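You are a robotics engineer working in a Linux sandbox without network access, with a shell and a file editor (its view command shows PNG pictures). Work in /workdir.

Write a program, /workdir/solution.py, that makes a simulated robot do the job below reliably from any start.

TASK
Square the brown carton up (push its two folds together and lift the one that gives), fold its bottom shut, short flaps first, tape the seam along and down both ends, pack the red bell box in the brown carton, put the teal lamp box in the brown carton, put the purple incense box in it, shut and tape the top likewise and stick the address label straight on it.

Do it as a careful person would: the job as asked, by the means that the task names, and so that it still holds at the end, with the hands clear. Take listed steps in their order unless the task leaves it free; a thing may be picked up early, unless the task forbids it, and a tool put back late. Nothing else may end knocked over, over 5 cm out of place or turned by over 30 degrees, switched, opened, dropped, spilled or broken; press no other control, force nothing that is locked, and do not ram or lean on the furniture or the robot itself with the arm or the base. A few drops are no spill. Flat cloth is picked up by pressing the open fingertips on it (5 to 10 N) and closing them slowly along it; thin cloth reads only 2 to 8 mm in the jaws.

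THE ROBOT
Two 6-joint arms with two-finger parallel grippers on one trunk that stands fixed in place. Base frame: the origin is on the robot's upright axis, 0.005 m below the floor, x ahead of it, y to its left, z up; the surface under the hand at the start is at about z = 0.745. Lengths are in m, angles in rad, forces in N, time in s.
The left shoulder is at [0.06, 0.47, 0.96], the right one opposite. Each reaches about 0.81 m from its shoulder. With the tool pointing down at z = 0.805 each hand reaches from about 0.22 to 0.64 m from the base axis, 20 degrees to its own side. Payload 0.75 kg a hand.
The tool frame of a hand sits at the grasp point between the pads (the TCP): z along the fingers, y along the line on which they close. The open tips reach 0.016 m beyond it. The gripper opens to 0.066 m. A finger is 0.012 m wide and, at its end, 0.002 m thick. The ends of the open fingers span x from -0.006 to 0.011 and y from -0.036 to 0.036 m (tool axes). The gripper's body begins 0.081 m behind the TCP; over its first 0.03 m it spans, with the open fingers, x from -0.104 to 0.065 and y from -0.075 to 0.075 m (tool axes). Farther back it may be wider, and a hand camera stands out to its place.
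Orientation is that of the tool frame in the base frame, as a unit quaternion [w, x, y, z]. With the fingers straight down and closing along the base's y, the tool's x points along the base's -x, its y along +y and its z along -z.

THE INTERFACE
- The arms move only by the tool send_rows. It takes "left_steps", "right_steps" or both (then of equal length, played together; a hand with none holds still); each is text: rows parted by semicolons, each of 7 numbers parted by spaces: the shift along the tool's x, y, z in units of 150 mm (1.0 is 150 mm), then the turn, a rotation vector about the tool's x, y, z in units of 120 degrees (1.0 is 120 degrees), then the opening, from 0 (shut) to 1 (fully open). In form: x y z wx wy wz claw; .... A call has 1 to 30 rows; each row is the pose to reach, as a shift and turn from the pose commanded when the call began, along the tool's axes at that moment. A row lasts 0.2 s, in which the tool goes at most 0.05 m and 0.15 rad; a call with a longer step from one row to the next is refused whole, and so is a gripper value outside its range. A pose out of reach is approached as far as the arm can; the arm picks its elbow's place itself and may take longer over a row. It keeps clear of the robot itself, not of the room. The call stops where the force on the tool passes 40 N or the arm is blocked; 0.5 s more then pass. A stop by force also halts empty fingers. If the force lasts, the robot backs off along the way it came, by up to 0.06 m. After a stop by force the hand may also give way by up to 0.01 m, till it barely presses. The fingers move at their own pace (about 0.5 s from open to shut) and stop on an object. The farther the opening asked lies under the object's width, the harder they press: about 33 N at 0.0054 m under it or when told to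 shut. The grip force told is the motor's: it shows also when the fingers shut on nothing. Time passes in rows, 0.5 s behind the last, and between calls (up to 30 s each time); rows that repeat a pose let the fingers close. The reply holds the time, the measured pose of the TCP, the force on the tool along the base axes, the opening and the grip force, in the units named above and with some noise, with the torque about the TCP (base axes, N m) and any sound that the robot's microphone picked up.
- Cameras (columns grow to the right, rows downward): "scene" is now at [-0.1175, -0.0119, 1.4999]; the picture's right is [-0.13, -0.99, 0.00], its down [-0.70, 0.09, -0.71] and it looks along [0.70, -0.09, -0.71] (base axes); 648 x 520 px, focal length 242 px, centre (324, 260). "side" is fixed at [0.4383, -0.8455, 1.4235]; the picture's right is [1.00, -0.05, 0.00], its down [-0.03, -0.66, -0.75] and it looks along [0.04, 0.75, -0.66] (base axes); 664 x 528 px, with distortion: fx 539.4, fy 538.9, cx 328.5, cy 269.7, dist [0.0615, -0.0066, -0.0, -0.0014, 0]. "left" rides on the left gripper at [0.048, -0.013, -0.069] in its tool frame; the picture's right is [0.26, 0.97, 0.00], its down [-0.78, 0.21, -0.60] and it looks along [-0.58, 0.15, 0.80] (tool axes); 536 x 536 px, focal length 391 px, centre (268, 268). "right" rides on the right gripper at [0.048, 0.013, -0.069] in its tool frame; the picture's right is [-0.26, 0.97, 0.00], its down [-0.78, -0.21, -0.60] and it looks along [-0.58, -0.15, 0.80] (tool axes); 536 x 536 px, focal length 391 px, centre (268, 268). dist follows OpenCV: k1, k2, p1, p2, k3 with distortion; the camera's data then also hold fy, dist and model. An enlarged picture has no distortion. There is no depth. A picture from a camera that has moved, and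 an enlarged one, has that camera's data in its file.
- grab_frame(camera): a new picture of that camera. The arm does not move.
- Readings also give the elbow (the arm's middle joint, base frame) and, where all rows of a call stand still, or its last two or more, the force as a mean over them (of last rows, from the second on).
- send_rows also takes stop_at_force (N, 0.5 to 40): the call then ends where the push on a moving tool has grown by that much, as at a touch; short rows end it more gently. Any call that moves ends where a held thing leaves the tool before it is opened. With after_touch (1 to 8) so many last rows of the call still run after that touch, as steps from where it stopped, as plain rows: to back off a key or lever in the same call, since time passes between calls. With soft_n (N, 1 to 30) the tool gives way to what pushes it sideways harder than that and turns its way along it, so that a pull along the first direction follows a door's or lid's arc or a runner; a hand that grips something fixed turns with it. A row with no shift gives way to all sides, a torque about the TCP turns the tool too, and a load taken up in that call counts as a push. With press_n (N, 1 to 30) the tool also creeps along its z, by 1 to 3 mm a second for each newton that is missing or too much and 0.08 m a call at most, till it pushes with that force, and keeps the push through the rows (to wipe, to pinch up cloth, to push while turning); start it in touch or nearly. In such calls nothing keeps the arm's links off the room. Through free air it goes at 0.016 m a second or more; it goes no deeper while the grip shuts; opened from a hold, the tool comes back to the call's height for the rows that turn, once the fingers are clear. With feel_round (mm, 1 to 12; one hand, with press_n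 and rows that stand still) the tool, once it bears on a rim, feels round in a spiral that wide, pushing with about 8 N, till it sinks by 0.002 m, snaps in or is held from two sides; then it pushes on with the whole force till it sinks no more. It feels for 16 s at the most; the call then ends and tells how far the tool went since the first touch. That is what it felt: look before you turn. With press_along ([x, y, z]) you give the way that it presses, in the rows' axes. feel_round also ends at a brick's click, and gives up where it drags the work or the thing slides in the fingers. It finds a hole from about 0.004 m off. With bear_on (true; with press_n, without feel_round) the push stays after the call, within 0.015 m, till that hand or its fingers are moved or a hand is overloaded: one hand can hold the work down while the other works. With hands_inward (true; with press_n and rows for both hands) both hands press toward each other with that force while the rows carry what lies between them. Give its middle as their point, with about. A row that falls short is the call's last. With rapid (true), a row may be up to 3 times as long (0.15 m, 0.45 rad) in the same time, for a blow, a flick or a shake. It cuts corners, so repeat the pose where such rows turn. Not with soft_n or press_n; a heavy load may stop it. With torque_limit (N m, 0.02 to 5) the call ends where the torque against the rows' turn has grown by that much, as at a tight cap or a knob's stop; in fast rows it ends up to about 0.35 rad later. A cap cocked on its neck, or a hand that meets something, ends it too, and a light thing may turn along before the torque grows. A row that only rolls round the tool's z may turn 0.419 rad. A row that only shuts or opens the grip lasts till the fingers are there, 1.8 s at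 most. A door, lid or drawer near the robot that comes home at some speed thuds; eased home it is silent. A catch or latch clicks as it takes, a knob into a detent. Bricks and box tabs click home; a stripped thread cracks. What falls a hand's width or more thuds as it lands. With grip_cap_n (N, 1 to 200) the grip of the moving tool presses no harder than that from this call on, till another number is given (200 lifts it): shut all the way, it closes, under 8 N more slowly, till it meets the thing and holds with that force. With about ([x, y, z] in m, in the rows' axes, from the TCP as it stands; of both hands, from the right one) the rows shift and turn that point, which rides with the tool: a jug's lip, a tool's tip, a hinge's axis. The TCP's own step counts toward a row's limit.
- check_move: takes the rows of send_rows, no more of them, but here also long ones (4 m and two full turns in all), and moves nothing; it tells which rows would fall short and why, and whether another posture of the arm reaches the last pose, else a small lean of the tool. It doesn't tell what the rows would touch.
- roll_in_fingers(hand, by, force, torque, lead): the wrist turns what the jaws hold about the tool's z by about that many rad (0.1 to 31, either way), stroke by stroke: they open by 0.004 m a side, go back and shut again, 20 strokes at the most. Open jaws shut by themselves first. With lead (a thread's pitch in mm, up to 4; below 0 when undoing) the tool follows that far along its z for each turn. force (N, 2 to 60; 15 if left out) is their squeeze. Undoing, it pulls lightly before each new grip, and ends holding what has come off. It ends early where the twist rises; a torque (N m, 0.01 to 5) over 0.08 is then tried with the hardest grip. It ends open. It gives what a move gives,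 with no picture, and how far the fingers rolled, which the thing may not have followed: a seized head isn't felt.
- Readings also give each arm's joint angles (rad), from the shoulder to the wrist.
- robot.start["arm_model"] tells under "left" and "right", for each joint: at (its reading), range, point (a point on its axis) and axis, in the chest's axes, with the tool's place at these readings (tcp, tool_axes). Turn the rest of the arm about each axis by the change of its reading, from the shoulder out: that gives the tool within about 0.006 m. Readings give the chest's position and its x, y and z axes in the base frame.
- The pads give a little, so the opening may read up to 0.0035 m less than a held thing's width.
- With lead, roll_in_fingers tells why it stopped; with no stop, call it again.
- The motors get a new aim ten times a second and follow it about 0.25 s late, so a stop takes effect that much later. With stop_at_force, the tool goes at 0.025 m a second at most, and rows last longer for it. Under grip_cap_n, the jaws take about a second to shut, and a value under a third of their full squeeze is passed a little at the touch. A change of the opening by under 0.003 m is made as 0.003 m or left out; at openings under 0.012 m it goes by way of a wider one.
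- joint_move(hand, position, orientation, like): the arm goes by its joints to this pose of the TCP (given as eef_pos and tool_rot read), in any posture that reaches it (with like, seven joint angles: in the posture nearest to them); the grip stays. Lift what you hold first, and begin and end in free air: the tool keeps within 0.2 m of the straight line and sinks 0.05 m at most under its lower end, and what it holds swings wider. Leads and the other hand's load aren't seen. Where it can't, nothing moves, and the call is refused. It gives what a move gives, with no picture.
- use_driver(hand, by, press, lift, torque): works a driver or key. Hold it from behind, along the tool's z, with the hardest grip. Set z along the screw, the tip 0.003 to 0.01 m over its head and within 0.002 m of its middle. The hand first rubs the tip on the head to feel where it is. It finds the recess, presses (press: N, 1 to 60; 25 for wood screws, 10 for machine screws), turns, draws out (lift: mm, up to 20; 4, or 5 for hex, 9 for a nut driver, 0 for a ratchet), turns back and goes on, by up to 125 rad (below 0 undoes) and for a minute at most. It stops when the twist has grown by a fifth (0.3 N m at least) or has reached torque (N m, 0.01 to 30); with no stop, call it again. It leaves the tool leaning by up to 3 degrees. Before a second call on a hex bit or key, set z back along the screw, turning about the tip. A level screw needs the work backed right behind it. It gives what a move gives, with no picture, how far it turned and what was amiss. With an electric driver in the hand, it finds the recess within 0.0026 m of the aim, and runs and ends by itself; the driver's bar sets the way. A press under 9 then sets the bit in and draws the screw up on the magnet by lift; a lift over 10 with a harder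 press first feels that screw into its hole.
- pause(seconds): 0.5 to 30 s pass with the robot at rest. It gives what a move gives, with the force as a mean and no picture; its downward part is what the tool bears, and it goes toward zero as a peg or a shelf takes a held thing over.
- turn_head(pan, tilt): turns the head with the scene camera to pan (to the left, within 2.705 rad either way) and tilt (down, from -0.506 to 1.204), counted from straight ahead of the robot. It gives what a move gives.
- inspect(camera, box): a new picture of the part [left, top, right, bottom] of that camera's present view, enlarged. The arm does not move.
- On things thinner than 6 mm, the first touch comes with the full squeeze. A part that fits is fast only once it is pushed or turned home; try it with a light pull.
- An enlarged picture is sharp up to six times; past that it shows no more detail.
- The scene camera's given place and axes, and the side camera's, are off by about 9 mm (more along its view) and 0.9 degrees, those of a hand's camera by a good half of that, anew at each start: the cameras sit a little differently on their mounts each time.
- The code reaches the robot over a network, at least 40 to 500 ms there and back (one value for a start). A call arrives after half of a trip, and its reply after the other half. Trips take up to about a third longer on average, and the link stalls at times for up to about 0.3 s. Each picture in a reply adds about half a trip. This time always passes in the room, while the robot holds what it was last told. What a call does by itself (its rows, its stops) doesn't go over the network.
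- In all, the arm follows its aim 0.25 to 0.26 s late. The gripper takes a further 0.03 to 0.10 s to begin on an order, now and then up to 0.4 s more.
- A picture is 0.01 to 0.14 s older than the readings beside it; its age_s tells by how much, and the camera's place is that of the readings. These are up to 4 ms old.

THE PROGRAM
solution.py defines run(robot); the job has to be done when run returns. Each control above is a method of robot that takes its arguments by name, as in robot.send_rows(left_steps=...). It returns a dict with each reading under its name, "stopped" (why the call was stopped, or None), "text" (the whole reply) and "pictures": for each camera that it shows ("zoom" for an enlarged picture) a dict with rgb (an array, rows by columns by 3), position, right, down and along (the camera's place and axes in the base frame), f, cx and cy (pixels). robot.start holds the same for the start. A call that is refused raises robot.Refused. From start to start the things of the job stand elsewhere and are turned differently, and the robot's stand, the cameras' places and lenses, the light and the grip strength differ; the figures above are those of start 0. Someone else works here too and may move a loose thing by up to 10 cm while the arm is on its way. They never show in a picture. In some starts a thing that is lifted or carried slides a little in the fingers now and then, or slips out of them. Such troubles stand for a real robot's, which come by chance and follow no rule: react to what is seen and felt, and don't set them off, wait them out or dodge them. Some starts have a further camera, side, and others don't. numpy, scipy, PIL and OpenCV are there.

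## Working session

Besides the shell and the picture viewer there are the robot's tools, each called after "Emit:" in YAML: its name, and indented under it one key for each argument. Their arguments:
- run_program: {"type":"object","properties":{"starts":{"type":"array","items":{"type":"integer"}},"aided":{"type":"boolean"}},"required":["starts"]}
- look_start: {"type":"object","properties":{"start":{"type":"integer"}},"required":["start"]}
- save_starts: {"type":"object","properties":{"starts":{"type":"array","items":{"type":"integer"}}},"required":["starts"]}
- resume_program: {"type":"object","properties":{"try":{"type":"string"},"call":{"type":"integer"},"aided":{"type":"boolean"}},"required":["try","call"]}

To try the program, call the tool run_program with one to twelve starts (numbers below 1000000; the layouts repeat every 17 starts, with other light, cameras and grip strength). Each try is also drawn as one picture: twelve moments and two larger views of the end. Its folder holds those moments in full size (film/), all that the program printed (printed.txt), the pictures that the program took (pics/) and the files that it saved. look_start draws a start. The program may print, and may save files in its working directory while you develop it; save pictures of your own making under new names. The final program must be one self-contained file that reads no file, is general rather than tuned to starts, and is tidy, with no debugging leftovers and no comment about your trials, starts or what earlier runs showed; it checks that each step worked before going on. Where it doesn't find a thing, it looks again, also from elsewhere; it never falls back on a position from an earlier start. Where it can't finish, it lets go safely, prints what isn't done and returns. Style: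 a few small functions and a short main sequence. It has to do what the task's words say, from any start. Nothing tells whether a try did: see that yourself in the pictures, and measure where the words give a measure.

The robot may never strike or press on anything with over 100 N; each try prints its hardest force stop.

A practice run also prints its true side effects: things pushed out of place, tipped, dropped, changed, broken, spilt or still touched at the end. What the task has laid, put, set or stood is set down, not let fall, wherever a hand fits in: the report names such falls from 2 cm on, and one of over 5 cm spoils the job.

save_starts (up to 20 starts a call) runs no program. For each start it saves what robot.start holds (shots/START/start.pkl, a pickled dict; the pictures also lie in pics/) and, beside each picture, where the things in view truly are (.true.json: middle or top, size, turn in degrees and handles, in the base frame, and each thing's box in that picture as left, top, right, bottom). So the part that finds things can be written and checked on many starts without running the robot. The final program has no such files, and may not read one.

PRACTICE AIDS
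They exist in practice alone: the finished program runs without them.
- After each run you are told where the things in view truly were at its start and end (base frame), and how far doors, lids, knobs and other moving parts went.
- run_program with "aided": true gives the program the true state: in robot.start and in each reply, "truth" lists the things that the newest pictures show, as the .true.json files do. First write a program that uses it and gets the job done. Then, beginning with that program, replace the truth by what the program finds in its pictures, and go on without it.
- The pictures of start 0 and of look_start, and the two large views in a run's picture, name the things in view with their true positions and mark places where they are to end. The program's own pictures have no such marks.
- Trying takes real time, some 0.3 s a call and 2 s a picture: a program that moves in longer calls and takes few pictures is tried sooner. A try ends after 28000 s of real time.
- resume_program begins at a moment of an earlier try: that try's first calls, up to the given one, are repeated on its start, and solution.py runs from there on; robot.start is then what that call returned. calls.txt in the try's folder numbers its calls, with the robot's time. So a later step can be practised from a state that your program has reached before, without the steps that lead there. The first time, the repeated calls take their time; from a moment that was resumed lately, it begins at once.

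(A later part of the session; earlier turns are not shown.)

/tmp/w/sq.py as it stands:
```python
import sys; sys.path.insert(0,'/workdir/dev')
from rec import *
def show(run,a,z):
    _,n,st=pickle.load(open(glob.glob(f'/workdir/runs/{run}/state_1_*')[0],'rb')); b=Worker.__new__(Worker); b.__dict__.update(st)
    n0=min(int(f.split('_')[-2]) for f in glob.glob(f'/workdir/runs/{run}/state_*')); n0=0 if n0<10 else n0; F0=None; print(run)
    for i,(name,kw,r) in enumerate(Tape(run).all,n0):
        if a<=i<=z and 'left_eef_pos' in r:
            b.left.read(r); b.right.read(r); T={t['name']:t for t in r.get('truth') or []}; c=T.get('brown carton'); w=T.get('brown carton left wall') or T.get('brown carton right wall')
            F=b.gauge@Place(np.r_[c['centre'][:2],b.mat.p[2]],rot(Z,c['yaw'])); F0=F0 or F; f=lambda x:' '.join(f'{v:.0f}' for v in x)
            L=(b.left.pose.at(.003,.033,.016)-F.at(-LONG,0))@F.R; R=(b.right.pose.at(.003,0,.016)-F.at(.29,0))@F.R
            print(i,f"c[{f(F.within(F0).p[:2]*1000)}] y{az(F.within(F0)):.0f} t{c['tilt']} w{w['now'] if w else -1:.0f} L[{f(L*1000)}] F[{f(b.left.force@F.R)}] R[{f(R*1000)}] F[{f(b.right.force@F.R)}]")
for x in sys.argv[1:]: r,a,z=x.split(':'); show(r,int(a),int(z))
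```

Emit:
run_program:
  starts: [35,36,40,45]
  aided: true

```text
start 35: the program ran to its end; ended at 1588 s after 575 calls; force stops 7, the hardest at 40 N; side effects: order gun is still touched; picture: runs/092_start35/film.png
truly, at the start (base frame, m): brown carton middle [0.416, -0.099, 0.736], turned -95.0 degrees; red bell box middle [0.521, 0.23, 0.784], turned -94.0 degrees; brown carton inside top [0.371, -0.095, 0.823], turned -95.0 degrees; teal lamp box middle [0.514, 0.131, 0.776], turned -94.0 degrees; purple incense box middle [0.603, 0.175, 0.764], turned -94.0 degrees; address label middle [0.378, 0.19, 0.821], turned -94.0 degrees; brown carton left bottom flap middle [0.329, -0.057, 0.743], turned to 0.0 degrees (shut 90.0, open 0.0); brown carton front bottom flap middle [0.322, -0.091, 0.736], turned to 0.0 degrees (shut 90.0, open 0.0); brown carton left wall middle [0.418, -0.064, 0.743], turned to 2.0 degrees (shut 90.0, open 0.0); label feeder middle [0.404, 0.189, 0.784], turned -94.0 degrees; brown carton back bottom flap middle [0.309, -0.261, 0.746], turned to 0.0 degrees (shut 90.0, open 0.0); brown carton left top flap middle [0.508, -0.071, 0.743], turned to 0.0 degrees (shut 90.0, open 0.0); brown carton back wall middle [0.402, -0.268, 0.746], turned to 178.0 degrees (shut 90.0, open 0.0); brown carton front top flap middle [0.509, -0.106, 0.736], turned to 0.0 degrees (shut 90.0, open 0.0); order board middle [0.473, 0.184, 0.74], turned -94.0 degrees; brown carton back top flap middle [0.496, -0.276, 0.746], turned to 0.0 degrees (shut 90.0, open 0.0)
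truly, at the end (base frame, m): brown carton middle [0.5, -0.101, 0.786], turned -71.0 degrees; red bell box middle [0.457, -0.059, 0.779], turned -69.0 degrees; brown carton inside top [0.418, -0.128, 0.742], turned -71.0 degrees; teal lamp box middle [0.475, -0.118, 0.768], turned -161.0 degrees; purple incense box middle [0.378, -0.114, 0.759], turned -71.0 degrees; address label middle [0.378, 0.19, 0.821], turned -94.0 degrees; red tape gun middle [0.347, 0.091, 0.966], turned -68.0 degrees; label feeder middle [0.404, 0.189, 0.784], turned -94.0 degrees; brown carton left wall middle [0.38, -0.016, 0.786], turned to 87.7 degrees (shut 90.0, open 0.0); brown carton left top flap middle [0.395, -0.057, 0.833], turned to 90.0 degrees (shut 90.0, open 0.0); order board middle [0.473, 0.184, 0.74], turned -94.0 degrees; brown carton left bottom flap middle [0.395, -0.057, 0.74], turned to 89.7 degrees (shut 90.0, open 0.0); brown carton front top flap middle [0.46, -0.114, 0.837], turned to 90.3 degrees (shut 90.0, open 0.0); brown carton back top flap middle [0.379, -0.149, 0.837], turned to 90.2 degrees (shut 90.0, open 0.0); brown carton back wall middle [0.338, -0.163, 0.787], turned to 92.3 degrees (shut 90.0, open 0.0); brown carton front bottom flap middle [0.46, -0.114, 0.736], turned to 90.0 degrees (shut 90.0, open 0.0)
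truly, parts that move: brown carton left bottom flap turns from 90 (shut) to 0 (open) degrees: 0 at the start, 0 to 105.5 on the way, 89.7 at the end; brown carton front bottom flap turns from 90 (shut) to 0 (open) degrees: 0 at the start, 0 to 90.3 on the way, 90 at the end; brown carton left wall turns from 90 (shut) to 0 (open) degrees: 2 at the start, 2 to 135 on the way, 87.7 at the end; brown carton back bottom flap turns from 90 (shut) to 0 (open) degrees: 0 at the start, -10.3 to 90.3 on the way, 90 at the end; brown carton left top flap turns from 90 (shut) to 0 (open) degrees: 0 at the start, -0.4 to 100.5 on the way, 90 at the end; brown carton back wall turns from 90 (shut) to 0 (open) degrees: 178 at the start, 45 to 178 on the way, 92.3 at the end; brown carton front top flap turns from 90 (shut) to 0 (open) degrees: 0 at the start, -1.5 to 90.3 on the way, 90.3 at the end; brown carton back top flap turns from 90 (shut) to 0 (open) degrees: 0 at the start, -0.3 to 90.3 on the way, 90.2 at the end

start 36: the program ran to its end; ended at 383 s after 131 calls; force stops 0; side effects: none; picture: runs/092_start36/film.png
truly, at the start (base frame, m): brown carton middle [0.491, -0.129, 0.747], turned -85.0 degrees; red bell box middle [0.504, 0.203, 0.794], turned -81.0 degrees; brown carton inside top [0.447, -0.132, 0.833], turned -85.0 degrees; teal lamp box middle [0.521, 0.104, 0.787], turned -81.0 degrees; purple incense box middle [0.596, 0.167, 0.775], turned -81.0 degrees; address label middle [0.374, 0.131, 0.832], turned -81.0 degrees; label feeder middle [0.4, 0.135, 0.794], turned -81.0 degrees; brown carton left bottom flap middle [0.398, -0.101, 0.754], turned to 0.0 degrees (shut 90.0, open 0.0); brown carton front bottom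 flap middle [0.397, -0.136, 0.747], turned to 0.0 degrees (shut 90.0, open 0.0); order board middle [0.468, 0.146, 0.751], turned -81.0 degrees; brown carton back bottom flap middle [0.411, -0.306, 0.756], turned to 0.0 degrees (shut 90.0, open 0.0); brown carton left wall middle [0.488, -0.094, 0.754], turned to 2.0 degrees (shut 90.0, open 0.0); brown carton right bottom flap middle [0.418, -0.34, 0.75], turned to -0.0 degrees (shut 90.0, open 0.0); brown carton back wall middle [0.505, -0.298, 0.756], turned to 178.0 degrees (shut 90.0, open 0.0); brown carton right wall middle [0.507, -0.333, 0.75], turned to 2.0 degrees (shut 90.0, open 0.0); brown carton left top flap middle [0.578, -0.087, 0.754], turned to 0.0 degrees (shut 90.0, open 0.0)
truly, at the end (base frame, m): brown carton middle [0.348, -0.168, 0.881], turned -72.0 degrees; red bell box middle [0.504, 0.203, 0.794], turned -81.0 degrees; brown carton inside top [0.431, -0.142, 0.926], turned -72.0 degrees; teal lamp box middle [0.521, 0.104, 0.787], turned -81.0 degrees; purple incense box middle [0.596, 0.167, 0.775], turned -81.0 degrees; address label middle [0.374, 0.131, 0.832], turned -81.0 degrees; brown carton right bottom flap middle [0.472, -0.28, 0.971], turned to -1.1 degrees (shut 90.0, open 0.0); brown carton right wall middle [0.472, -0.279, 0.881], turned to 74.9 degrees (shut 90.0, open 0.0); brown carton back bottom flap middle [0.521, -0.159, 0.975], turned to 1.2 degrees (shut 90.0, open 0.0); brown carton front bottom flap middle [0.349, -0.168, 0.975], turned to 0.4 degrees (shut 90.0, open 0.0); brown carton back wall middle [0.522, -0.159, 0.881], turned to 105.1 degrees (shut 90.0, open 0.0); brown carton right top flap middle [0.472, -0.28, 0.791], turned to -0.3 degrees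 (shut 90.0, open 0.0); brown carton left bottom flap middle [0.398, -0.047, 0.971], turned to -0.0 degrees (shut 90.0, open 0.0); red tape gun middle [0.544, -0.54, 0.786], turned 9.0 degrees; label feeder middle [0.4, 0.135, 0.794], turned -81.0 degrees; brown carton back top flap middle [0.523, -0.158, 0.788], turned to -1.4 degrees (shut 90.0, open 0.0)
truly, parts that move: brown carton left bottom flap turns from 90 (shut) to 0 (open) degrees: 0 at the start, 0 to 0 on the way, -0 at the end; brown carton front bottom flap turns from 90 (shut) to 0 (open) degrees: 0 at the start, 0 to 0.4 on the way, 0.4 at the end; brown carton back bottom flap turns from 90 (shut) to 0 (open) degrees: 0 at the start, 0 to 2.5 on the way, 1.2 at the end; brown carton left wall turns from 90 (shut) to 0 (open) degrees: 2 at the start, 2 to 123.6 on the way, 74.9 at the end; brown carton right bottom flap turns from 90 (shut) to 0 (open) degrees: -0 at the start, -1.1 to 1.5 on the way, -1.1 at the end; brown carton back wall turns from 90 (shut) to 0 (open) degrees: 178 at the start, 56.4 to 178 on the way, 105.1 at the end; brown carton right wall turns from 90 (shut) to 0 (open) degrees: 2 at the start, 2 to 123.6 on the way, 74.9 at the end; brown carton left top flap turns from 90 (shut) to 0 (open) degrees: 0 at the start, 0 to 0 on the way, 0 at the end

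start 40: the program ran to its end; ended at 371 s after 129 calls; force stops 0; side effects: none; picture: runs/092_start40/film.png
truly, at the start (base frame, m): brown carton middle [0.436, -0.104, 0.743], turned -94.0 degrees; red bell box middle [0.556, 0.175, 0.791], turned -97.0 degrees; brown carton inside top [0.392, -0.101, 0.83], turned -94.0 degrees; teal lamp box middle [0.545, 0.075, 0.783], turned -97.0 degrees; purple incense box middle [0.635, 0.115, 0.771], turned -97.0 degrees; address label middle [0.411, 0.141, 0.829], turned -97.0 degrees; brown carton back bottom flap middle [0.331, -0.267, 0.753], turned to 0.0 degrees (shut 90.0, open 0.0); brown carton back wall middle [0.425, -0.274, 0.753], turned to 178.0 degrees (shut 90.0, open 0.0); brown carton front bottom flap middle [0.343, -0.098, 0.743], turned to 0.0 degrees (shut 90.0, open 0.0); brown carton left bottom flap middle [0.349, -0.063, 0.75], turned to 0.0 degrees (shut 90.0, open 0.0); brown carton left wall middle [0.439, -0.069, 0.75], turned to 2.0 degrees (shut 90.0, open 0.0); brown carton back top flap middle [0.518, -0.28, 0.753], turned to 0.0 degrees (shut 90.0, open 0.0); label feeder middle [0.437, 0.138, 0.791], turned -97.0 degrees; brown carton front top flap middle [0.53, -0.111, 0.743], turned to 0.0 degrees (shut 90.0, open 0.0); brown carton left top flap middle [0.528, -0.076, 0.75], turned to 0.0 degrees (shut 90.0, open 0.0); order board middle [0.506, 0.13, 0.747], turned -97.0 degrees
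truly, at the end (base frame, m): brown carton middle [0.319, -0.177, 0.878], turned -72.0 degrees; red bell box middle [0.556, 0.176, 0.791], turned -97.0 degrees; brown carton inside top [0.402, -0.15, 0.922], turned -72.0 degrees; teal lamp box middle [0.544, 0.076, 0.783], turned -97.0 degrees; purple incense box middle [0.634, 0.116, 0.771], turned -97.0 degrees; address label middle [0.411, 0.143, 0.829], turned -97.0 degrees; brown carton right bottom flap middle [0.443, -0.293, 0.968], turned to 0.1 degrees (shut 90.0, open 0.0); brown carton back bottom flap middle [0.492, -0.178, 0.972], turned to 0.3 degrees (shut 90.0, open 0.0); brown carton right wall middle [0.443, -0.294, 0.878], turned to 71.3 degrees (shut 90.0, open 0.0); brown carton front bottom flap middle [0.319, -0.177, 0.972], turned to 0.4 degrees (shut 90.0, open 0.0); brown carton back wall middle [0.493, -0.178, 0.878], turned to 108.7 degrees (shut 90.0, open 0.0); brown carton right top flap middle [0.443, -0.294, 0.788], turned to -0.0 degrees (shut 90.0, open 0.0); brown carton left bottom flap middle [0.369, -0.062, 0.968], turned to 0.0 degrees (shut 90.0, open 0.0); red tape gun middle [0.5, -0.524, 0.782], turned -2.0 degrees; brown carton back top flap middle [0.493, -0.178, 0.784], turned to 0.0 degrees (shut 90.0, open 0.0); brown carton left wall middle [0.369, -0.062, 0.878], turned to 71.3 degrees (shut 90.0, open 0.0)
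truly, parts that move: brown carton back bottom flap turns from 90 (shut) to 0 (open) degrees: 0 at the start, -0.1 to 1.2 on the way, 0.3 at the end; brown carton back wall turns from 90 (shut) to 0 (open) degrees: 178 at the start, 57 to 178 on the way, 108.7 at the end; brown carton front bottom flap turns from 90 (shut) to 0 (open) degrees: 0 at the start, 0 to 0.5 on the way, 0.4 at the end; brown carton left bottom flap turns from 90 (shut) to 0 (open) degrees: 0 at the start, 0 to 0 on the way, 0 at the end; brown carton left wall turns from 90 (shut) to 0 (open) degrees: 2 at the start, 2 to 123 on the way, 71.3 at the end; brown carton back top flap turns from 90 (shut) to 0 (open) degrees: 0 at the start, 0 to 0 on the way, 0 at the end; brown carton front top flap turns from 90 (shut) to 0 (open) degrees: 0 at the start, 0 to 0.4 on the way, 0.4 at the end; brown carton left top flap turns from 90 (shut) to 0 (open) degrees: 0 at the start, 0 to 0 on the way, 0 at the end

start 45: the program ran to its end; ended at 1637 s after 574 calls; force stops 0; side effects: gun board was pushed out of place; carton back top is still touched; carton front top is still touched; picture: runs/092_start45/film.png
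truly, at the start (base frame, m): brown carton middle [0.415, -0.123, 0.747], turned -114.0 degrees; red bell box middle [0.55, 0.154, 0.795], turned -104.0 degrees; brown carton inside top [0.374, -0.105, 0.834], turned -114.0 degrees; teal lamp box middle [0.526, 0.057, 0.788], turned -104.0 degrees; purple incense box middle [0.62, 0.085, 0.776], turned -104.0 degrees; address label middle [0.402, 0.139, 0.833], turned -104.0 degrees; red tape gun middle [0.333, -0.532, 0.787], turned -15.0 degrees; tape gun board middle [0.351, -0.54, 0.752], turned -103.0 degrees; brown carton right top flap middle [0.414, -0.347, 0.75], turned to -0.0 degrees (shut 90.0, open 0.0); brown carton back top flap middle [0.432, -0.316, 0.757], turned to 0.0 degrees (shut 90.0, open 0.0); brown carton back wall middle [0.346, -0.278, 0.757], turned to 178.0 degrees (shut 90.0, open 0.0); brown carton back bottom flap middle [0.26, -0.24, 0.757], turned to 0.0 degrees (shut 90.0, open 0.0); brown carton front top flap middle [0.5, -0.161, 0.747], turned to 0.0 degrees (shut 90.0, open 0.0)
truly, at the end (base frame, m): brown carton middle [0.472, -0.126, 0.798], turned -70.0 degrees; red bell box middle [0.428, -0.086, 0.79], turned -68.0 degrees; brown carton inside top [0.391, -0.156, 0.753], turned -70.0 degrees; teal lamp box middle [0.448, -0.146, 0.779], turned -159.0 degrees; purple incense box middle [0.35, -0.143, 0.77], turned -69.0 degrees; address label middle [0.402, 0.139, 0.833], turned -104.0 degrees; brown carton left top flap middle [0.365, -0.084, 0.845], turned to 90.0 degrees (shut 90.0, open 0.0); brown carton left wall middle [0.349, -0.043, 0.798], turned to 88.7 degrees (shut 90.0, open 0.0); brown carton front top flap middle [0.432, -0.141, 0.848], turned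 to 90.3 degrees (shut 90.0, open 0.0); brown carton back top flap middle [0.351, -0.174, 0.848], turned to 90.3 degrees (shut 90.0, open 0.0); red tape gun middle [0.33, -0.502, 0.784], turned 3.0 degrees; brown carton left bottom flap middle [0.365, -0.084, 0.751], turned to 89.7 degrees (shut 90.0, open 0.0); brown carton back wall middle [0.31, -0.189, 0.798], turned to 91.3 degrees (shut 90.0, open 0.0); tape gun board middle [0.348, -0.601, 0.752], turned -92.0 degrees; brown carton front bottom flap middle [0.432, -0.141, 0.747], turned to 90.0 degrees (shut 90.0, open 0.0); brown carton back bottom flap middle [0.351, -0.174, 0.747], turned to 90.0 degrees (shut 90.0, open 0.0)
truly, parts that move: brown carton right top flap turns from 90 (shut) to 0 (open) degrees: -0 at the start, -0 to 150.6 on the way, 91.7 at the end; brown carton back top flap turns from 90 (shut) to 0 (open) degrees: 0 at the start, -6.5 to 90.3 on the way, 90.3 at the end; brown carton back wall turns from 90 (shut) to 0 (open) degrees: 178 at the start, 45 to 178 on the way, 91.3 at the end; brown carton back bottom flap turns from 90 (shut) to 0 (open) degrees: 0 at the start, -3.2 to 90.3 on the way, 90 at the end; brown carton front top flap turns from 90 (shut) to 0 (open) degrees: 0 at the start, -1.3 to 90.3 on the way, 90.3 at the end; brown carton left wall turns from 90 (shut) to 0 (open) degrees: 2 at the start, 2 to 135 on the way, 88.7 at the end; brown carton left bottom flap turns from 90 (shut) to 0 (open) degrees: 0 at the start, -2.9 to 106.3 on the way, 89.7 at the end; brown carton front bottom flap turns from 90 (shut) to 0 (open) degrees: 0 at the start, -1.1 to 90.3 on the way, 90 at the end
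```

```bash
cd /workdir; cat > brief.sh <<'E'
#!/bin/bash
# brief.sh RUNPREFIX [from-step]: condensed logs
cd /workdir; for d in runs/$1*; do echo "## $d"; sed -n "/== ${2:-1} /,\$p" $d/log.txt | sed 's/  */ /g; s/ [bflr][bt]f=90//g; s/ carton//; s/ cpu [0-9]$//; s/; the commanded pose is now the measured one//; s/array//; s/moved/m/; s/\[ /[/g; s/ lw=2$//; s/ box//' | grep -v "overbend.*held thing" | cut -c1-${3:-170}; done
E
chmod +x brief.sh; ./brief.sh 092
```

```text
## runs/092_start35
== 1 square call 87 t=195
 chose push_open [0, 0.1, 16, 0] room 14
[94] lying [0.91] m[0 0] 0 2.0 err[0 0] 0 0
[108] lying [0.88] m[53 -5] 0 70.3 err[0 0] -1 0 
== 2 set_square call 109 t=270
 chose work_at (([0.3 , -0.06]), 26, 'az', -68) room 13
[110] lying [0.88] m[0 0] -0 70.3 err[0 0] -1 0 
 chose stand_up [0.05, 45] room 13
[118] stand_up:163: stopped in row 23 (right hand): the force on the tool passed its limit at 40 N (the readings are from after the stop)
[127] standing [0.47, 0.8] m[50 -2] -1 81.1 err[1 0 0] -0 90 bbf=-2
[145] standing [0.81] m[0 -3] 0 89.3 err[2 0 0] -1 90 bbf=-2 lw=89
== 3 fold_flaps call 146 t=391
[165] standing [0.8] m[-1 -3] 0 88.7 err[1 0 0] -0 90 bbf=-2 lbf=105 lw=88 rbf=103
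 chose <lambda> 34 room 17
[193] standing [0.75] m[3 2] -2 88.1 err[-1 1 0] -1 90 lw=88 rbf=91
== 4 take_gun call 194 t=520
 chose lift_gun 0 room 19
[199] tape gun [0.89] m[0 0] -0 err[-2 0] -0 
== 5 lay_tape call 213 t=565
[217] tape gun in the hand [0.49, 0.67] m[4 3] -2 err[-2 0 1] -6 
[218] standing [0.77] m[0 0] -0 88.4 err[0 1 0] -1 90 lw=88 rbf=91
[220] rips 1 fk 138,0,-41 -71 true 138,-1,-43 -71 dh -1,2,-1 F9,-1,-16
[221] rips 0 fk 132,-2,-40 -71 true 132,-2,-41 -70 dh 0,1,0 F6,-4,-16
[222] rips 2 fk 130,-1,-6 -71 true 130,-4,-15 -69 dh -2,2,0 F11,-5,-18
[226] rips 6 fk -3,1,13 -10 true -8,1,14 -11 dh 0,0,-1 F-3,-10,6
[232] rips 5 fk -146,-1,9 54 true -147,1,6 53 dh 1,-3,0 F-3,-21,-4
 chose tape_left_end [0, -0.07, 35, 38] room 9
[237] rips 0 fk -137,-2,-3 64 true -138,1,-5 63 dh 1,-3,0 F-2,-18,-2
[238] rips 0 fk -134,-3,-6 68 true -138,-2,-14 66 dh 2,-4,1 F-3,-20,-1
[239] rips 0 fk -132,-2,-6 70 true -138,0,-18 66 dh 2,-4,1 F0,6,0
[240] rips 0 fk -129,-3,-7 71 true -139,2,-26 65 dh 3,-4,3 F0,8,-1
[241] rips 1 fk -127,-3,-9 73 true -138,2,-32 66 dh 4,-4,4 F-1,7,-1
[242] rips 1 fk -145,-1,-34 68 true -163,5,-63 58 dh 5,-4,5 F-2,-22,0
[246] roll:390: stopped in row 6 (right hand): the force on the tool passed its limit at 40 N (the readings are from after the stop)
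[248] roll:390: stopped (right hand): the force on the tool passed its limit at 40 N (the readings are from after the stop) stopped (right hand): the force on the tool pa
[249] roll:390: heard: snap
== 6 return_gun call 250 t=668
 chose lower_gun 0 room 19
[251] lower_gun:458: right hand out of reach, approached as far as the arm can: row 24 (row 24: the arm can't take that pose from this posture; short by 0.015 m and 0.07 
[257] tape gun [0.88] m[-12 -8] -1 err[-2 0] -0 
[258] standing [0.67] m[-1 -1] -0 87.9 err[0 1 0] -0 90 rbf=91
== 7 turn_upright call 259 t=692
[260] order board [0.84] m[0 0] 0 
[261] red bell [0.93] m[-50 -37] 0 0.075 err[2 -1] -0 
[262] teal lamp [0.95] m[50 -36] 0 0.06 err[2 -1] -0 
[263] purple incense [0.99] m[0 48] -0 0.036 err[1 -2] -1 
 chose work_at (([0.32, -0.04]), 26, 'az', -68) room 4 cpu 30
 chose turn_by (([0.32, -0.04]), 20, 'az', -74) room 14
[267] tip_over:224: right hand out of reach, approached as far as the arm can: row 2 (row 2: joint 4 at its end (1 is at the shoulder); short by 0.003 m and 0.07 rad)
[275] lying [0.75] m[-2 -7] 1 90.6 err[0 -2] -0 180
 chose stand_up [-0.05, -30] room 16
[290] standing [0.89] m[-6 2] -1 92.3 err[0 -1 1] -1 90
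== 8 pack call 291 t=826
[292] red bell [0.98] m[0 0] -0 0.075 err[2 -1] -0 
 chose <lambda> [0, 0, 60] room 25
[296] red bell [0.93] m[0 0] 0 0.075 err[2 -1] -0 
[305] red bell [0.98] m[-2 -1] -0 0.075 err[1 0] -1 
 chose <lambda> [0, 0, 66] room 43
[308] red bell [0.96] m[0 0] 0 0.075 err[1 0] -0 
[318] standing [0.88] m[-2 2] -1 92.1 err[-1 -1 1] -0 90
[319] teal lamp [0.95] m[0 0] -0 0.06 err[2 -1] -0 
 chose <lambda> [90, 0, 60] room 4
[322] teal lamp [0.96] m[0 0] 0 0.06 err[2 -1] -0 
[331] teal lamp [0.97] m[0 -2] -1 0.06 err[1 0] -1 
 chose <lambda> [0, 0, 66] room 41
[335] teal lamp [0.93] m[0 0] 0 0.06 err[1 0] -1 
[345] standing [0.82] m[1 1] -0 92.5 err[1 -1 1] -1 90
[346] purple incense [1.0] m[0 0] -0 0.036 err[1 -2] -1 
 chose <lambda> [0, 15, 60] room 15
[349] purple incense [1.0] m[0 0] 0 0.036 err[1 -2] -1 
[358] purple incense [0.96] m[-4 -1] 0 0.036 err[1 0] -0 
 chose <lambda> [0, 0, 66] room 36
[362] purple incense [0.95] m[0 0] -0 0.036 err[1 0] -0 
[371] standing [0.82] m[-2 1] -0 92.1 err[0 -2 1] -1 90
[377] standing [0.79] m[1 6] -3 92.5 err[2 0 1] -1 90
== 9 fold_flaps call 378 t=1057
[395] standing [0.78] m[0 -2] 0 91.0 err[1 -4 1] -1 90 ltf=100 lw=88
 chose <lambda> 34 room 26
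[422] standing [0.69] m[2 3] -0 91.2 err[1 -4 1] -1 90 lw=88
== 10 take_gun call 423 t=1182
 chose lift_gun 0 room 19
[428] tape gun [0.86] m[-12 -8] -1 err[-2 0] -0 
[431] tape gun [0.91] m[0 0] 0 err[-2 0] -0 
== 11 lay_tape call 445 t=1227
[448] tape gun in the hand [0.7] m[5 7] -6 err[-3 0 0] -3 
[449] standing [0.69] m[1 0] 0 90.9 err[2 -5 1] -1 90 lw=88
[452] rips 1 fk 135,2,-39 -64 true 135,1,-43 -63 dh -1,3,0 F10,-5,-6
[453] rips 1 fk 130,-1,-8 -70 true 134,-4,-32 -63 dh -3,3,1 F9,-5,-20
[455] rips 2 fk 110,1,26 -8 true 110,2,24 -8 dh 0,2,-3 F-2,-1,-15
[457] rips 6 fk -4,0,15 -10 true -8,-1,14 -11 dh 1,1,-2 F-4,-8,9
[463] rips 5 fk -146,0,11 54 true -146,2,7 54 dh 2,-2,-1 F-4,-21,-1
 chose tape_left_end [6, -0.07, 35, 38] room 2
[468] rips 0 fk -135,0,-3 64 true -135,7,-8 63 dh 2,-2,0 F-5,-21,0
[469] rips 0 fk -135,-3,-6 68 true -135,5,-12 67 dh 2,-1,0 F-3,-17,1
[470] rips 0 fk -133,-3,-6 70 true -135,6,-14 68 dh 3,-2,0 F0,6,0
[471] rips 0 fk -130,-4,-6 71 true -134,5,-18 68 dh 4,-1,2 F0,6,0
[472] rips 0 fk -127,-3,-6 73 true -135,6,-27 67 dh 5,-2,3 F-1,6,-1
[473] rips 0 fk -125,-2,-7 75 true -134,5,-32 67 dh 5,-2,2 F-2,5,1
[474] rips 1 fk -123,-3,-7 76 true -135,6,-38 67 dh 5,-2,4 F-1,5,0
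[475] roll:390: heard: rip, snap, rip
[475] rips 2 fk -146,0,-35 69 true -165,9,-69 57 dh 7,-2,4 F-4,-22,2
[479] roll:390: stopped in row 6 (right hand): the force on the tool passed its limit at 40 N (the readings are from after the stop)
[481] roll:390: stopped (right hand): the force on the tool passed its limit at 40 N (the readings are from after the stop) stopped (right hand): the force on the tool pa
[483] roll:390: heard: snap
[487] tape gun in the hand [0.74] m[10 2] -1 err[-3 1 1] -3 
 chose lower_gun 0 room 20
[494] tape gun [0.92] m[-3 -4] -0 err[-2 1] -0 
[496] standing [0.6, 0.59] m[3 0] 0 92.1 err[1 0 1] -1 90
 chose lift_gun 0 room 19
[499] tape gun [0.87] m[-3 -4] -0 err[-3 1] -0 
[515] tape gun in the hand [0.66] m[7 6] -7 err[-2 0 -1] -2 
[517] standing [0.53, 0.58] m[-1 -1] -1 92.1 err[0 -1 1] -1 90
[523] rips 1 fk 135,1,-39 -64 true 137,-4,-43 -63 dh 1,3,0 F3,-8,-5
[524] rips 1 fk 131,-1,-8 -70 true 137,-6,-34 -63 dh -2,2,3 F8,-4,-20
[526] rips 2 fk 109,-1,27 -9 true 110,0,26 -8 dh 0,1,-1 F-2,0,-15
[528] rips 6 fk -4,1,14 -10 true -6,-3,13 -10 dh 1,0,-2 F-4,-9,8
[534] rips 5 fk -147,-1,10 54 true -145,5,4 53 dh 4,-3,-3 F-4,-21,0
 chose tape_left_end [0, -0.07, 35, 38] room -3
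[539] rips 0 fk -135,-2,-4 64 true -132,2,-7 63 dh 5,-3,-2 F-4,-21,1
[540] rips 0 fk -134,-2,-7 68 true -132,3,-14 66 dh 6,-4,-2 F-6,-18,2
[541] rips 0 fk -133,-2,-6 69 true -133,3,-15 67 dh 5,-3,-1 F-2,-7,0
[542] rips 0 fk -130,-3,-6 71 true -133,3,-22 67 dh 7,-4,0 F-2,-9,2
[543] rips 0 fk -128,-3,-6 72 true -132,2,-25 67 dh 7,-3,1 F-1,7,0
[544] rips 1 fk -124,-3,-9 75 true -131,4,-36 67 dh 8,-4,2 F-2,-1,1
[545] rips 0 fk -147,0,-36 68 true -161,5,-66 59 dh 8,-4,2 F-3,-13,1
[549] roll:390: stopped in row 6 (right hand): the force on the tool passed its limit at 40 N (the readings are from after the stop)
[551] roll:390: stopped (right hand): the force on the tool passed its limit at 40 N (the readings are from after the stop) stopped (right hand): the force on the tool pa
[554] lay_tape:451: heard: snap
[557] tape gun in the hand [0.76] m[7 3] -4 err[-4 0 -1] -6 
[558] standing [0.63] m[5 0] 1 92.3 err[1 0 1] -0 90
[564] rips 1 fk 134,2,-40 -64 true 136,-2,-46 -62 dh 0,4,0 F11,-5,-14
[565] rips 1 fk 129,-3,-7 -70 true 136,-4,-36 -62 dh -2,3,2 F8,-3,-19
[567] rips 1 fk 112,0,27 -8 true 111,2,25 -8 dh 0,1,-3 F-1,-1,-16
[569] rips 6 fk -2,0,15 -10 true -8,-1,14 -11 dh 0,1,-2 F-4,-8,7
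[575] rips 5 fk -147,-1,9 54 true -148,9,4 53 dh 3,-2,-1 F-3,-24,-1
FAILED Failed('there is no place where the arms can work') choose:316 < best:320 < tape_left_half:431 < lay_tape:449 [0.5, -0.101, 0.786] y-71.0 t90 lw=88
## runs/092_start36
== 1 square call 88 t=219
 chose push_open [0.01, 0.1, 16, 15] room 10
[92] lying [0.89] m[1 2] 0 1.9 err[0 0] -0 0
[99] lying [0.9] m[0 0] -0 1.9 err[0 0] -0 0
[113] lying [0.89] m[53 -3] 1 71.0 err[0 0] -0 0 
== 2 set_square call 114 t=313
 chose work_at (([0.27, -0.09]), 12, 'az', -68) room 0
[115] lying [0.91] m[0 0] -0 71.0 err[0 0] -0 0 
 chose stand_up [0.05, -30] room 17
[125] stand_up:163: right hand out of reach, approached as far as the arm can: row 1 (row 1: the arm can't take that pose from this posture; short by 0.0 m and 0.07 rad)
[128] stand_up:165: right hand out of reach, approached as far as the arm can: row 6 (row 6: joint 6 at its end (1 is at the shoulder); short by 0.018 m and 0.087 rad)
[130] standing [0.85] m[11 -6] -4 75.0 err[0 0 2] -0 90 
FAILED Failed('the left hand cannot reach its work') allow:398 < enter:372 < shear:185 < set_square:202 [0.348, -0.168, 0.881] y-72.0 t90 
## runs/092_start40
== 1 square call 89 t=226
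 chose push_open [np.float64(0.022360846234161902), 0.1, 16, 0] room 3
[93] lying [0.86] m[-1 2] 1 2.0 err[0 1] -0 0
[99] lying [0.89] m[0 0] 0 2.0 err[0 1] -0 0
[113] lying [0.89] m[50 -10] -0 70.2 err[0 1] -0 0 
== 2 set_square call 114 t=319
 chose work_at (([0.27, -0.09]), 25, 'az', -72) room 12
[115] lying [0.91] m[0 0] 0 70.2 err[0 1] -0 0 lw=70
 chose stand_up [0, 30] room 12
[128] standing [0.81] m[32 -2] 0 70.7 err[-1 1 0] 0 90 lw=71
FAILED Failed('the left hand cannot reach its work') allow:398 < enter:372 < shear:185 < set_square:202 [0.319, -0.177, 0.878] y-72.0 t90 lw=71
## runs/092_start45
== 1 square call 92 t=232
 chose push_open [np.float64(0.025062422108404703), 0.1, 16, 15] room 8
[96] lying [0.77] m[-4 5] -1 1.7 err[1 -1] -0 0
[103] lying [0.8] m[0 0] 0 1.7 err[1 0] -0 0
[117] lying [0.75] m[20 18] 2 3.8 err[1 -1] 0 1
 chose push_open [np.float64(-0.08463530019590765), 0.1, 16, 15] room 4
[123] lying [0.88] m[-5 2] 0 2.6 err[-1 0] 1 0
[127] lying [0.89] m[-1 1] -0 2.6 err[0 0] 0 0
[134] lying [0.91] m[0 0] -0 2.7 err[0 0] 0 0
[147] lying [0.69] m[8 -2] 7 2.6 err[0 0] -0 2 btf=-2 fbf=2
 chose push_open [np.float64(-0.07593103492363802), 0.1, 16, 15] room 0
[152] lying [0.8] m[-5 3] 0 2.6 err[0 0] -0 0
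[156] lying [0.87] m[-1 0] -0 2.7 err[0 1] -0 0
[162] lying [0.86] m[0 0] 0 2.7 err[0 0] -0 0
[174] lying [0.81] m[7 7] 8 2.5 err[-1 0] 0 0
 chose push_open [np.float64(-0.07044479921717509), 0.1, 16, 0] room 3
[179] lying [0.85] m[-5 2] 0 2.5 err[-1 0] 0 0
[183] lying [0.83] m[0 3] -0 2.5 err[-1 0] -0 0
[189] lying [0.85] m[0 0] -0 2.6 err[-1 0] -0 0
[203] lying [0.92] m[53 -10] 1 71.8 err[-1 0] -0 0 lw=72
== 2 set_square call 204 t=568
 chose work_at (([0.27, -0.06]), 36, 'az', -68) room 9
[205] lying [0.92] m[0 0] -0 71.7 err[-1 1] -0 0 lw=72
 chose stand_up [0, 30] room 15
[218] standing [0.65] m[30 2] 1 78.1 err[-3 1 3] -0 90 lw=72
[237] standing [0.83] m[10 -3] 0 84.4 err[-4 0 3] 1 90 lw=84
[255] standing [0.82] m[0 -4] 1 88.6 err[-4 0 3] 1 90 lw=89
== 3 fold_flaps call 256 t=722
[277] standing [0.78] m[1 0] 0 88.1 err[-2 0 3] 0 90 lbf=105 lw=88 rbf=102
 chose <lambda> 40 room 13
[304] standing [0.79] m[6 8] -6 88.8 err[-2 0 3] 0 90 lw=89 rbf=92
== 4 take_gun call 305 t=859
 chose lift_gun -12 room 9
[311] tape gun [0.55, 0.48] m[32 -67] 1 err[17 -3] -3 
 chose lift_gun -12 room 9
[319] tape gun [0.88] m[15 -68] 4 err[1 0] -0 
[323] tape gun [0.85] m[-1 0] 0 err[0 0] -0 
== 5 lay_tape call 337 t=936
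[340] tape gun in the hand [0.71] m[8 8] -9 err[-3 0 3] 2 
[341] standing [0.81] m[0 -1] 0 88.7 err[-2 0 3] 0 90 lw=89 rbf=92
[343] rips 1 fk 137,1,-38 -71 true 138,0,-44 -70 dh 0,2,-4 F8,-2,-12
[344] rips 0 fk 132,0,-40 -70 true 132,1,-44 -70 dh 0,1,-4 F8,-7,-14
[345] rips 2 fk 129,-3,-8 -70 true 130,-3,-16 -69 dh 0,1,-4 F9,-3,-16
[347] rips 1 fk 109,-1,28 -8 true 113,3,24 -8 dh 1,4,-3 F1,0,-14
[349] rips 6 fk -3,-1,13 -10 true -3,1,11 -10 dh 1,5,-2 F-2,-9,4
[355] rips 5 fk -147,-1,9 54 true -147,3,6 53 dh 2,6,0 F-2,-23,-4
 chose tape_left_end [0, -0.07, 35, 38] room -1
[360] rips 0 fk -136,-1,-2 64 true -136,4,-4 64 dh 1,6,-1 F-3,-22,-3
[361] rips 0 fk -135,-2,-8 68 true -136,2,-9 68 dh 0,5,0 F-2,-19,-2
[362] rips 1 fk -134,-3,-9 69 true -136,0,-13 68 dh 0,5,0 F0,7,1
[364] rips 2 fk -144,-1,-35 69 true -146,-1,-40 68 dh 1,6,0 F-2,-22,-1
[369] roll:390: heard: snap
== 6 return_gun call 370 t=1041
 chose lower_gun 12 room 11
[374] lower_gun:460: right hand out of reach, approached as far as the arm can: row 22 (row 22: the arm would meet the robot's body; short by 0.005 m and 0.0 rad)
[377] tape gun [0.63] m[10 5] 18 err[12 1] 0 
[378] standing [0.68] m[0 3] 1 88.7 err[-2 1 3] -0 90 rbf=92
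== 7 turn_upright call 379 t=1067
[380] order board [0.76] m[0 0] -0 
[381] red bell [0.93] m[-50 -35] 0 0.075 err[-1 1] 0 
[382] teal lamp [0.94] m[50 -35] 0 0.06 err[-1 1] 0 
[383] purple incense [0.87] m[0 50] -0 0.036 err[0 1] 0 
 chose work_at (([0.3 , -0.04]), 36, 'az', -68) room 5 cpu 19
 chose turn_by (([0.32, 0.04]), 20, 'az', -84) room 15
[395] lying [0.94] m[1 -8] 2 91.3 err[0 -4] 0 180 lw=89
 chose stand_up [0, 15] room 27
[407] standing [0.89] m[3 -1] 0 90.9 err[-2 0 3] 0 90
== 8 pack call 408 t=1180
[409] red bell [0.88] m[0 0] 0 0.075 err[-1 1] 0 
 chose <lambda> [0, 0, 60] room 19
[414] red bell [0.83] m[0 0] 0 0.075 err[-1 1] 1 
[424] red bell [0.87] m[-5 -4] 1 0.075 err[-2 0] 1 
 chose <lambda> [0, 0, 66] room 61
[427] red bell [0.8] m[0 0] 0 0.075 err[-2 0] 2 
[436] standing [0.87] m[0 6] -1 91.4 err[-1 0 3] 0 90
[437] teal lamp [0.99] m[0 0] 0 0.06 err[-1 1] 0 
 chose <lambda> [90, 0, 60] room 5
[440] teal lamp [0.94] m[0 0] -0 0.06 err[-1 1] 0 
[449] teal lamp [0.99] m[1 -4] -1 0.06 err[-1 1] -1 
 chose <lambda> [0, 0, 66] room 52
[453] teal lamp [0.97] m[0 0] 0 0.06 err[-1 1] -1 
[462] standing [0.86] m[0 0] 0 91.4 err[-1 1 3] 0 90
[463] purple incense [1.0] m[0 1] 0 0.036 err[1 1] 0 
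 chose <lambda> [0, 28, 50] room 5
[467] purple incense [1.0] m[0 0] -0 0.036 err[1 1] 0 
[477] purple incense [0.9] m[2 -3] -0 0.036 err[-2 0] 0 
 chose <lambda> [0, 0, 66] room 51
[481] purple incense [0.85] m[0 0] 0 0.036 err[-1 0] 1 
[490] standing [0.86] m[0 0] 0 91.3 err[-1 0 3] 0 90
[496] standing [0.79] m[-2 6] -2 90.7 err[0 0 3] -1 90
== 9 fold_flaps call 497 t=1433
[516] standing [0.75] m[1 -1] 1 91.4 err[-2 0 3] 1 90 ltf=100 lw=89 rtf=92
 chose <lambda> 34 room 20
[543] standing [0.9] m[1 2] -1 91.4 err[-1 0 3] 0 90 lw=89 rtf=92
== 10 take_gun call 544 t=1563
 chose lift_gun -12 room 9
[549] tape gun [0.67] m[10 5] 18 err[12 1] 1 
 chose lift_gun -12 room 9
[558] tape gun [0.6, 0.63] m[10 5] 17 err[12 1] -0 
 chose lift_gun -12 room 9
[566] tape gun [0.64] m[10 5] 17 err[12 1] 0 
 chose lift_gun -12 room 9
[574] tape gun [0.64] m[10 5] 18 err[11 1] 1 
FAILED Failed('the right hand cannot reach its work') allow:398 < enter:372 < hover:348 < approach:32 < lift_gun:350 < best:320 < insist:328 < take_gun:365 [0.472, -0.126
```

```bash
cd /workdir
python3 /tmp/w/sq.py 092_start45:104:111 092_start45:135:141 092_start45:163:168 092_start45:190:196 | cut -c1-110; sed -n '/^11[5-9] \|^12[0-6] /p' runs/092_start40/trace.txt | sed 's/| l F[^|]*|//; s/  */ /g' | cut -c1-110;  sed -n '/^11[4-9] \|^12[0-2] /p' runs/092_start35/trace.txt | sed 's/| l F[^|]*|//; s/  */ /g' | cut -c1-110
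```

```text
092_start45
104 c[0 0] y0 t0 w2 L[-5 -22 1] F[-4 -7 8] R[16 -19 2] F[-2 4 5]
105 c[-14 4] y0 t2 w5 L[0 -22 1] F[3 18 -2] R[7 -20 23] F[12 -1 -11]
106 c[-2 8] y0 t2 w10 L[-0 -22 2] F[-2 13 -3] R[4 -21 42] F[-2 7 -8]
107 c[16 21] y0 t1 w2 L[0 -35 2] F[-8 -5 9] R[-5 -34 61] F[-6 6 -6]
108 c[43 20] y0 t1 w2 L[0 -35 2] F[-10 -10 10] R[-17 -35 79] F[-7 7 -6]
109 c[61 22] y0 t1 w2 L[0 -34 2] F[-12 -19 10] R[-23 -39 96] F[-1 -3 -10]
110 c[86 17] y2 t1 w2 L[-27 -31 2] F[8 18 -8] R[-119 -43 150] F[8 -6 -3]
111 c[86 17] y2 t1 w2 L[-33 -31 2] F[7 17 -10] R[-203 -40 123] F[8 -6 2]
092_start45
135 c[0 0] y0 t0 w2 L[-5 -23 1] F[1 2 6] R[17 -20 4] F[-2 2 6]
136 c[-15 5] y0 t1 w5 L[0 -22 1] F[3 22 -3] R[6 -20 24] F[13 -1 -10]
137 c[-1 6] y0 t3 w6 L[0 -22 1] F[-1 15 -2] R[4 -21 43] F[4 6 -8]
138 c[13 7] y0 t3 w12 L[0 -21 2] F[-13 -6 12] R[-0 -22 59] F[0 8 -6]
139 c[32 9] y0 t5 w12 L[1 -20 2] F[-18 -17 11] R[-3 -26 78] F[1 9 -5]
140 c[48 12] y-1 t8 w12 L[1 -21 2] F[-19 -16 12] R[-5 -26 95] F[7 -2 -8]
141 c[65 13] y3 t4 w2 L[-71 -24 1] F[-11 -19 4] R[-68 -43 10] F[-0 -3 28]
092_start45
163 c[0 0] y0 t0 w2 L[-5 -22 2] F[3 2 6] R[16 -22 5] F[-1 3 4]
164 c[-13 5] y-1 t3 w2 L[0 -23 1] F[5 16 -2] R[7 -19 24] F[12 -2 -10]
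165 c[-1 6] y-1 t5 w2 L[1 -23 2] F[1 11 -5] R[5 -20 42] F[2 9 -8]
166 c[13 4] y0 t7 w2 L[1 -16 2] F[-13 -6 12] R[3 -23 58] F[4 9 -6]
167 c[29 11] y3 t10 w2 L[2 -13 2] F[-11 0 11] R[-0 -47 77] F[4 2 -7]
168 c[66 11] y6 t0 w2 L[0 -14 2] F[-10 -13 8] R[-33 -59 95] F[-0 -2 -9]
092_start45
190 c[0 0] y0 t0 w2 L[-7 -22 1] F[1 1 6] R[16 -22 4] F[0 4 5]
191 c[-15 4] y0 t2 w5 L[-0 -21 1] F[6 13 -3] R[7 -24 23] F[15 -2 -9]
192 c[-1 5] y0 t0 w15 L[-0 -21 3] F[-5 4 0] R[2 -25 41] F[7 9 -7]
193 c[15 7] y-1 t0 w21 L[0 -22 1] F[-24 -15 10] R[-3 -22 58] F[6 4 -6]
194 c[37 1] y0 t0 w28 L[1 -13 1] F[-21 -16 10] R[-12 -22 77] F[5 -3 -7]
195 c[60 1] y0 t0 w35 L[1 -14 1] F[-19 -16 9] R[-23 -22 95] F[5 -2 -6]
196 c[72 3] y0 t0 w66 L[-16 -16 12] F[5 13 -2] R[-93 -22 154] F[16 -11 10]
116 328 stand_up:162 r F[ 0 1 -8] w66 [0.421, -0.238, 0.743] y-93.0 t0 lw=70
117 335 stand_up:162 r F[1 2 5] w66 [0.421, -0.238, 0.743] y-93.0 t0 lw=70
118 338 stand_up:162 r F[0 3 4] w66 [0.421, -0.238, 0.743] y-93.0 t0 lw=70
119 339 stand_up:162 r F[0 2 4] w66 [0.421, -0.238, 0.743] y-93.0 t0 lw=70
120 344 stand_up:163 r F[ 2 7 -13] w66 [0.426, -0.242, 0.743] y-92.0 t0 lw=60
121 345 stand_up:163 r F[ 3 5 -4] w3 [0.423, -0.253, 0.748] y-90.0 t2 lw=66
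122 352 stand_up:163 r F[-13 -11 -5] w3 [0.317, -0.195, 0.881] y-74.0 t78 lw=75
123 357 stand_up:163 r F[17 16 5] w3 [0.319, -0.178, 0.878] y-72.0 t90 lw=72
124 359 stand_up:163 r F[19 18 5] w66 [0.319, -0.177, 0.878] y-72.0 t90 lw=71
125 362 stand_up:163 r F[8 7 0] w66 [0.319, -0.177, 0.878] y-72.0 t90 lw=71
126 368 stand_up:165 r F[12 4 7] w66 [0.319, -0.177, 0.878] y-72.0 t90 lw=71
114 294 stand_up:162 r F[1 6 1] w66 [0.401, -0.215, 0.736] y-94.0 t0 lw=70
115 299 stand_up:163 r F[ 1 7 -10] w66 [0.423, -0.223, 0.736] y-96.0 t0 lw=61
116 300 stand_up:163 r F[ 2 6 -4] w3 [0.415, -0.239, 0.739] y-94.0 t1 lw=69
117 307 stand_up:163 r F[-7 -8 11] w4 [0.376, -0.207, 0.842] y-80.0 t56 bbf=-10 lw=94
118 312 stand_up:163 r F[-10 -8 -6] w3 [0.356, -0.192, 0.884] y-71.0 t77 bbf=-6 lw=86
119 313 stand_up:163 r F[-11 -8 -7] w3 [0.355, -0.177, 0.881] y-71.0 t76 bbf=-7 lw=81
120 314 stand_up:163 r F[5 3 7] w3 [0.338, -0.185, 0.873] y-69.0 t84 bbf=-4 lw=81
121 315 stand_up:163 r F[11 7 7] w3 [0.329, -0.186, 0.872] y-69.0 t90 lw=81
122 316 stand_up:163 r F[7 5 6] w66 [0.33, -0.188, 0.871] y-69.0 t90 bbf=-2 lw=81
```

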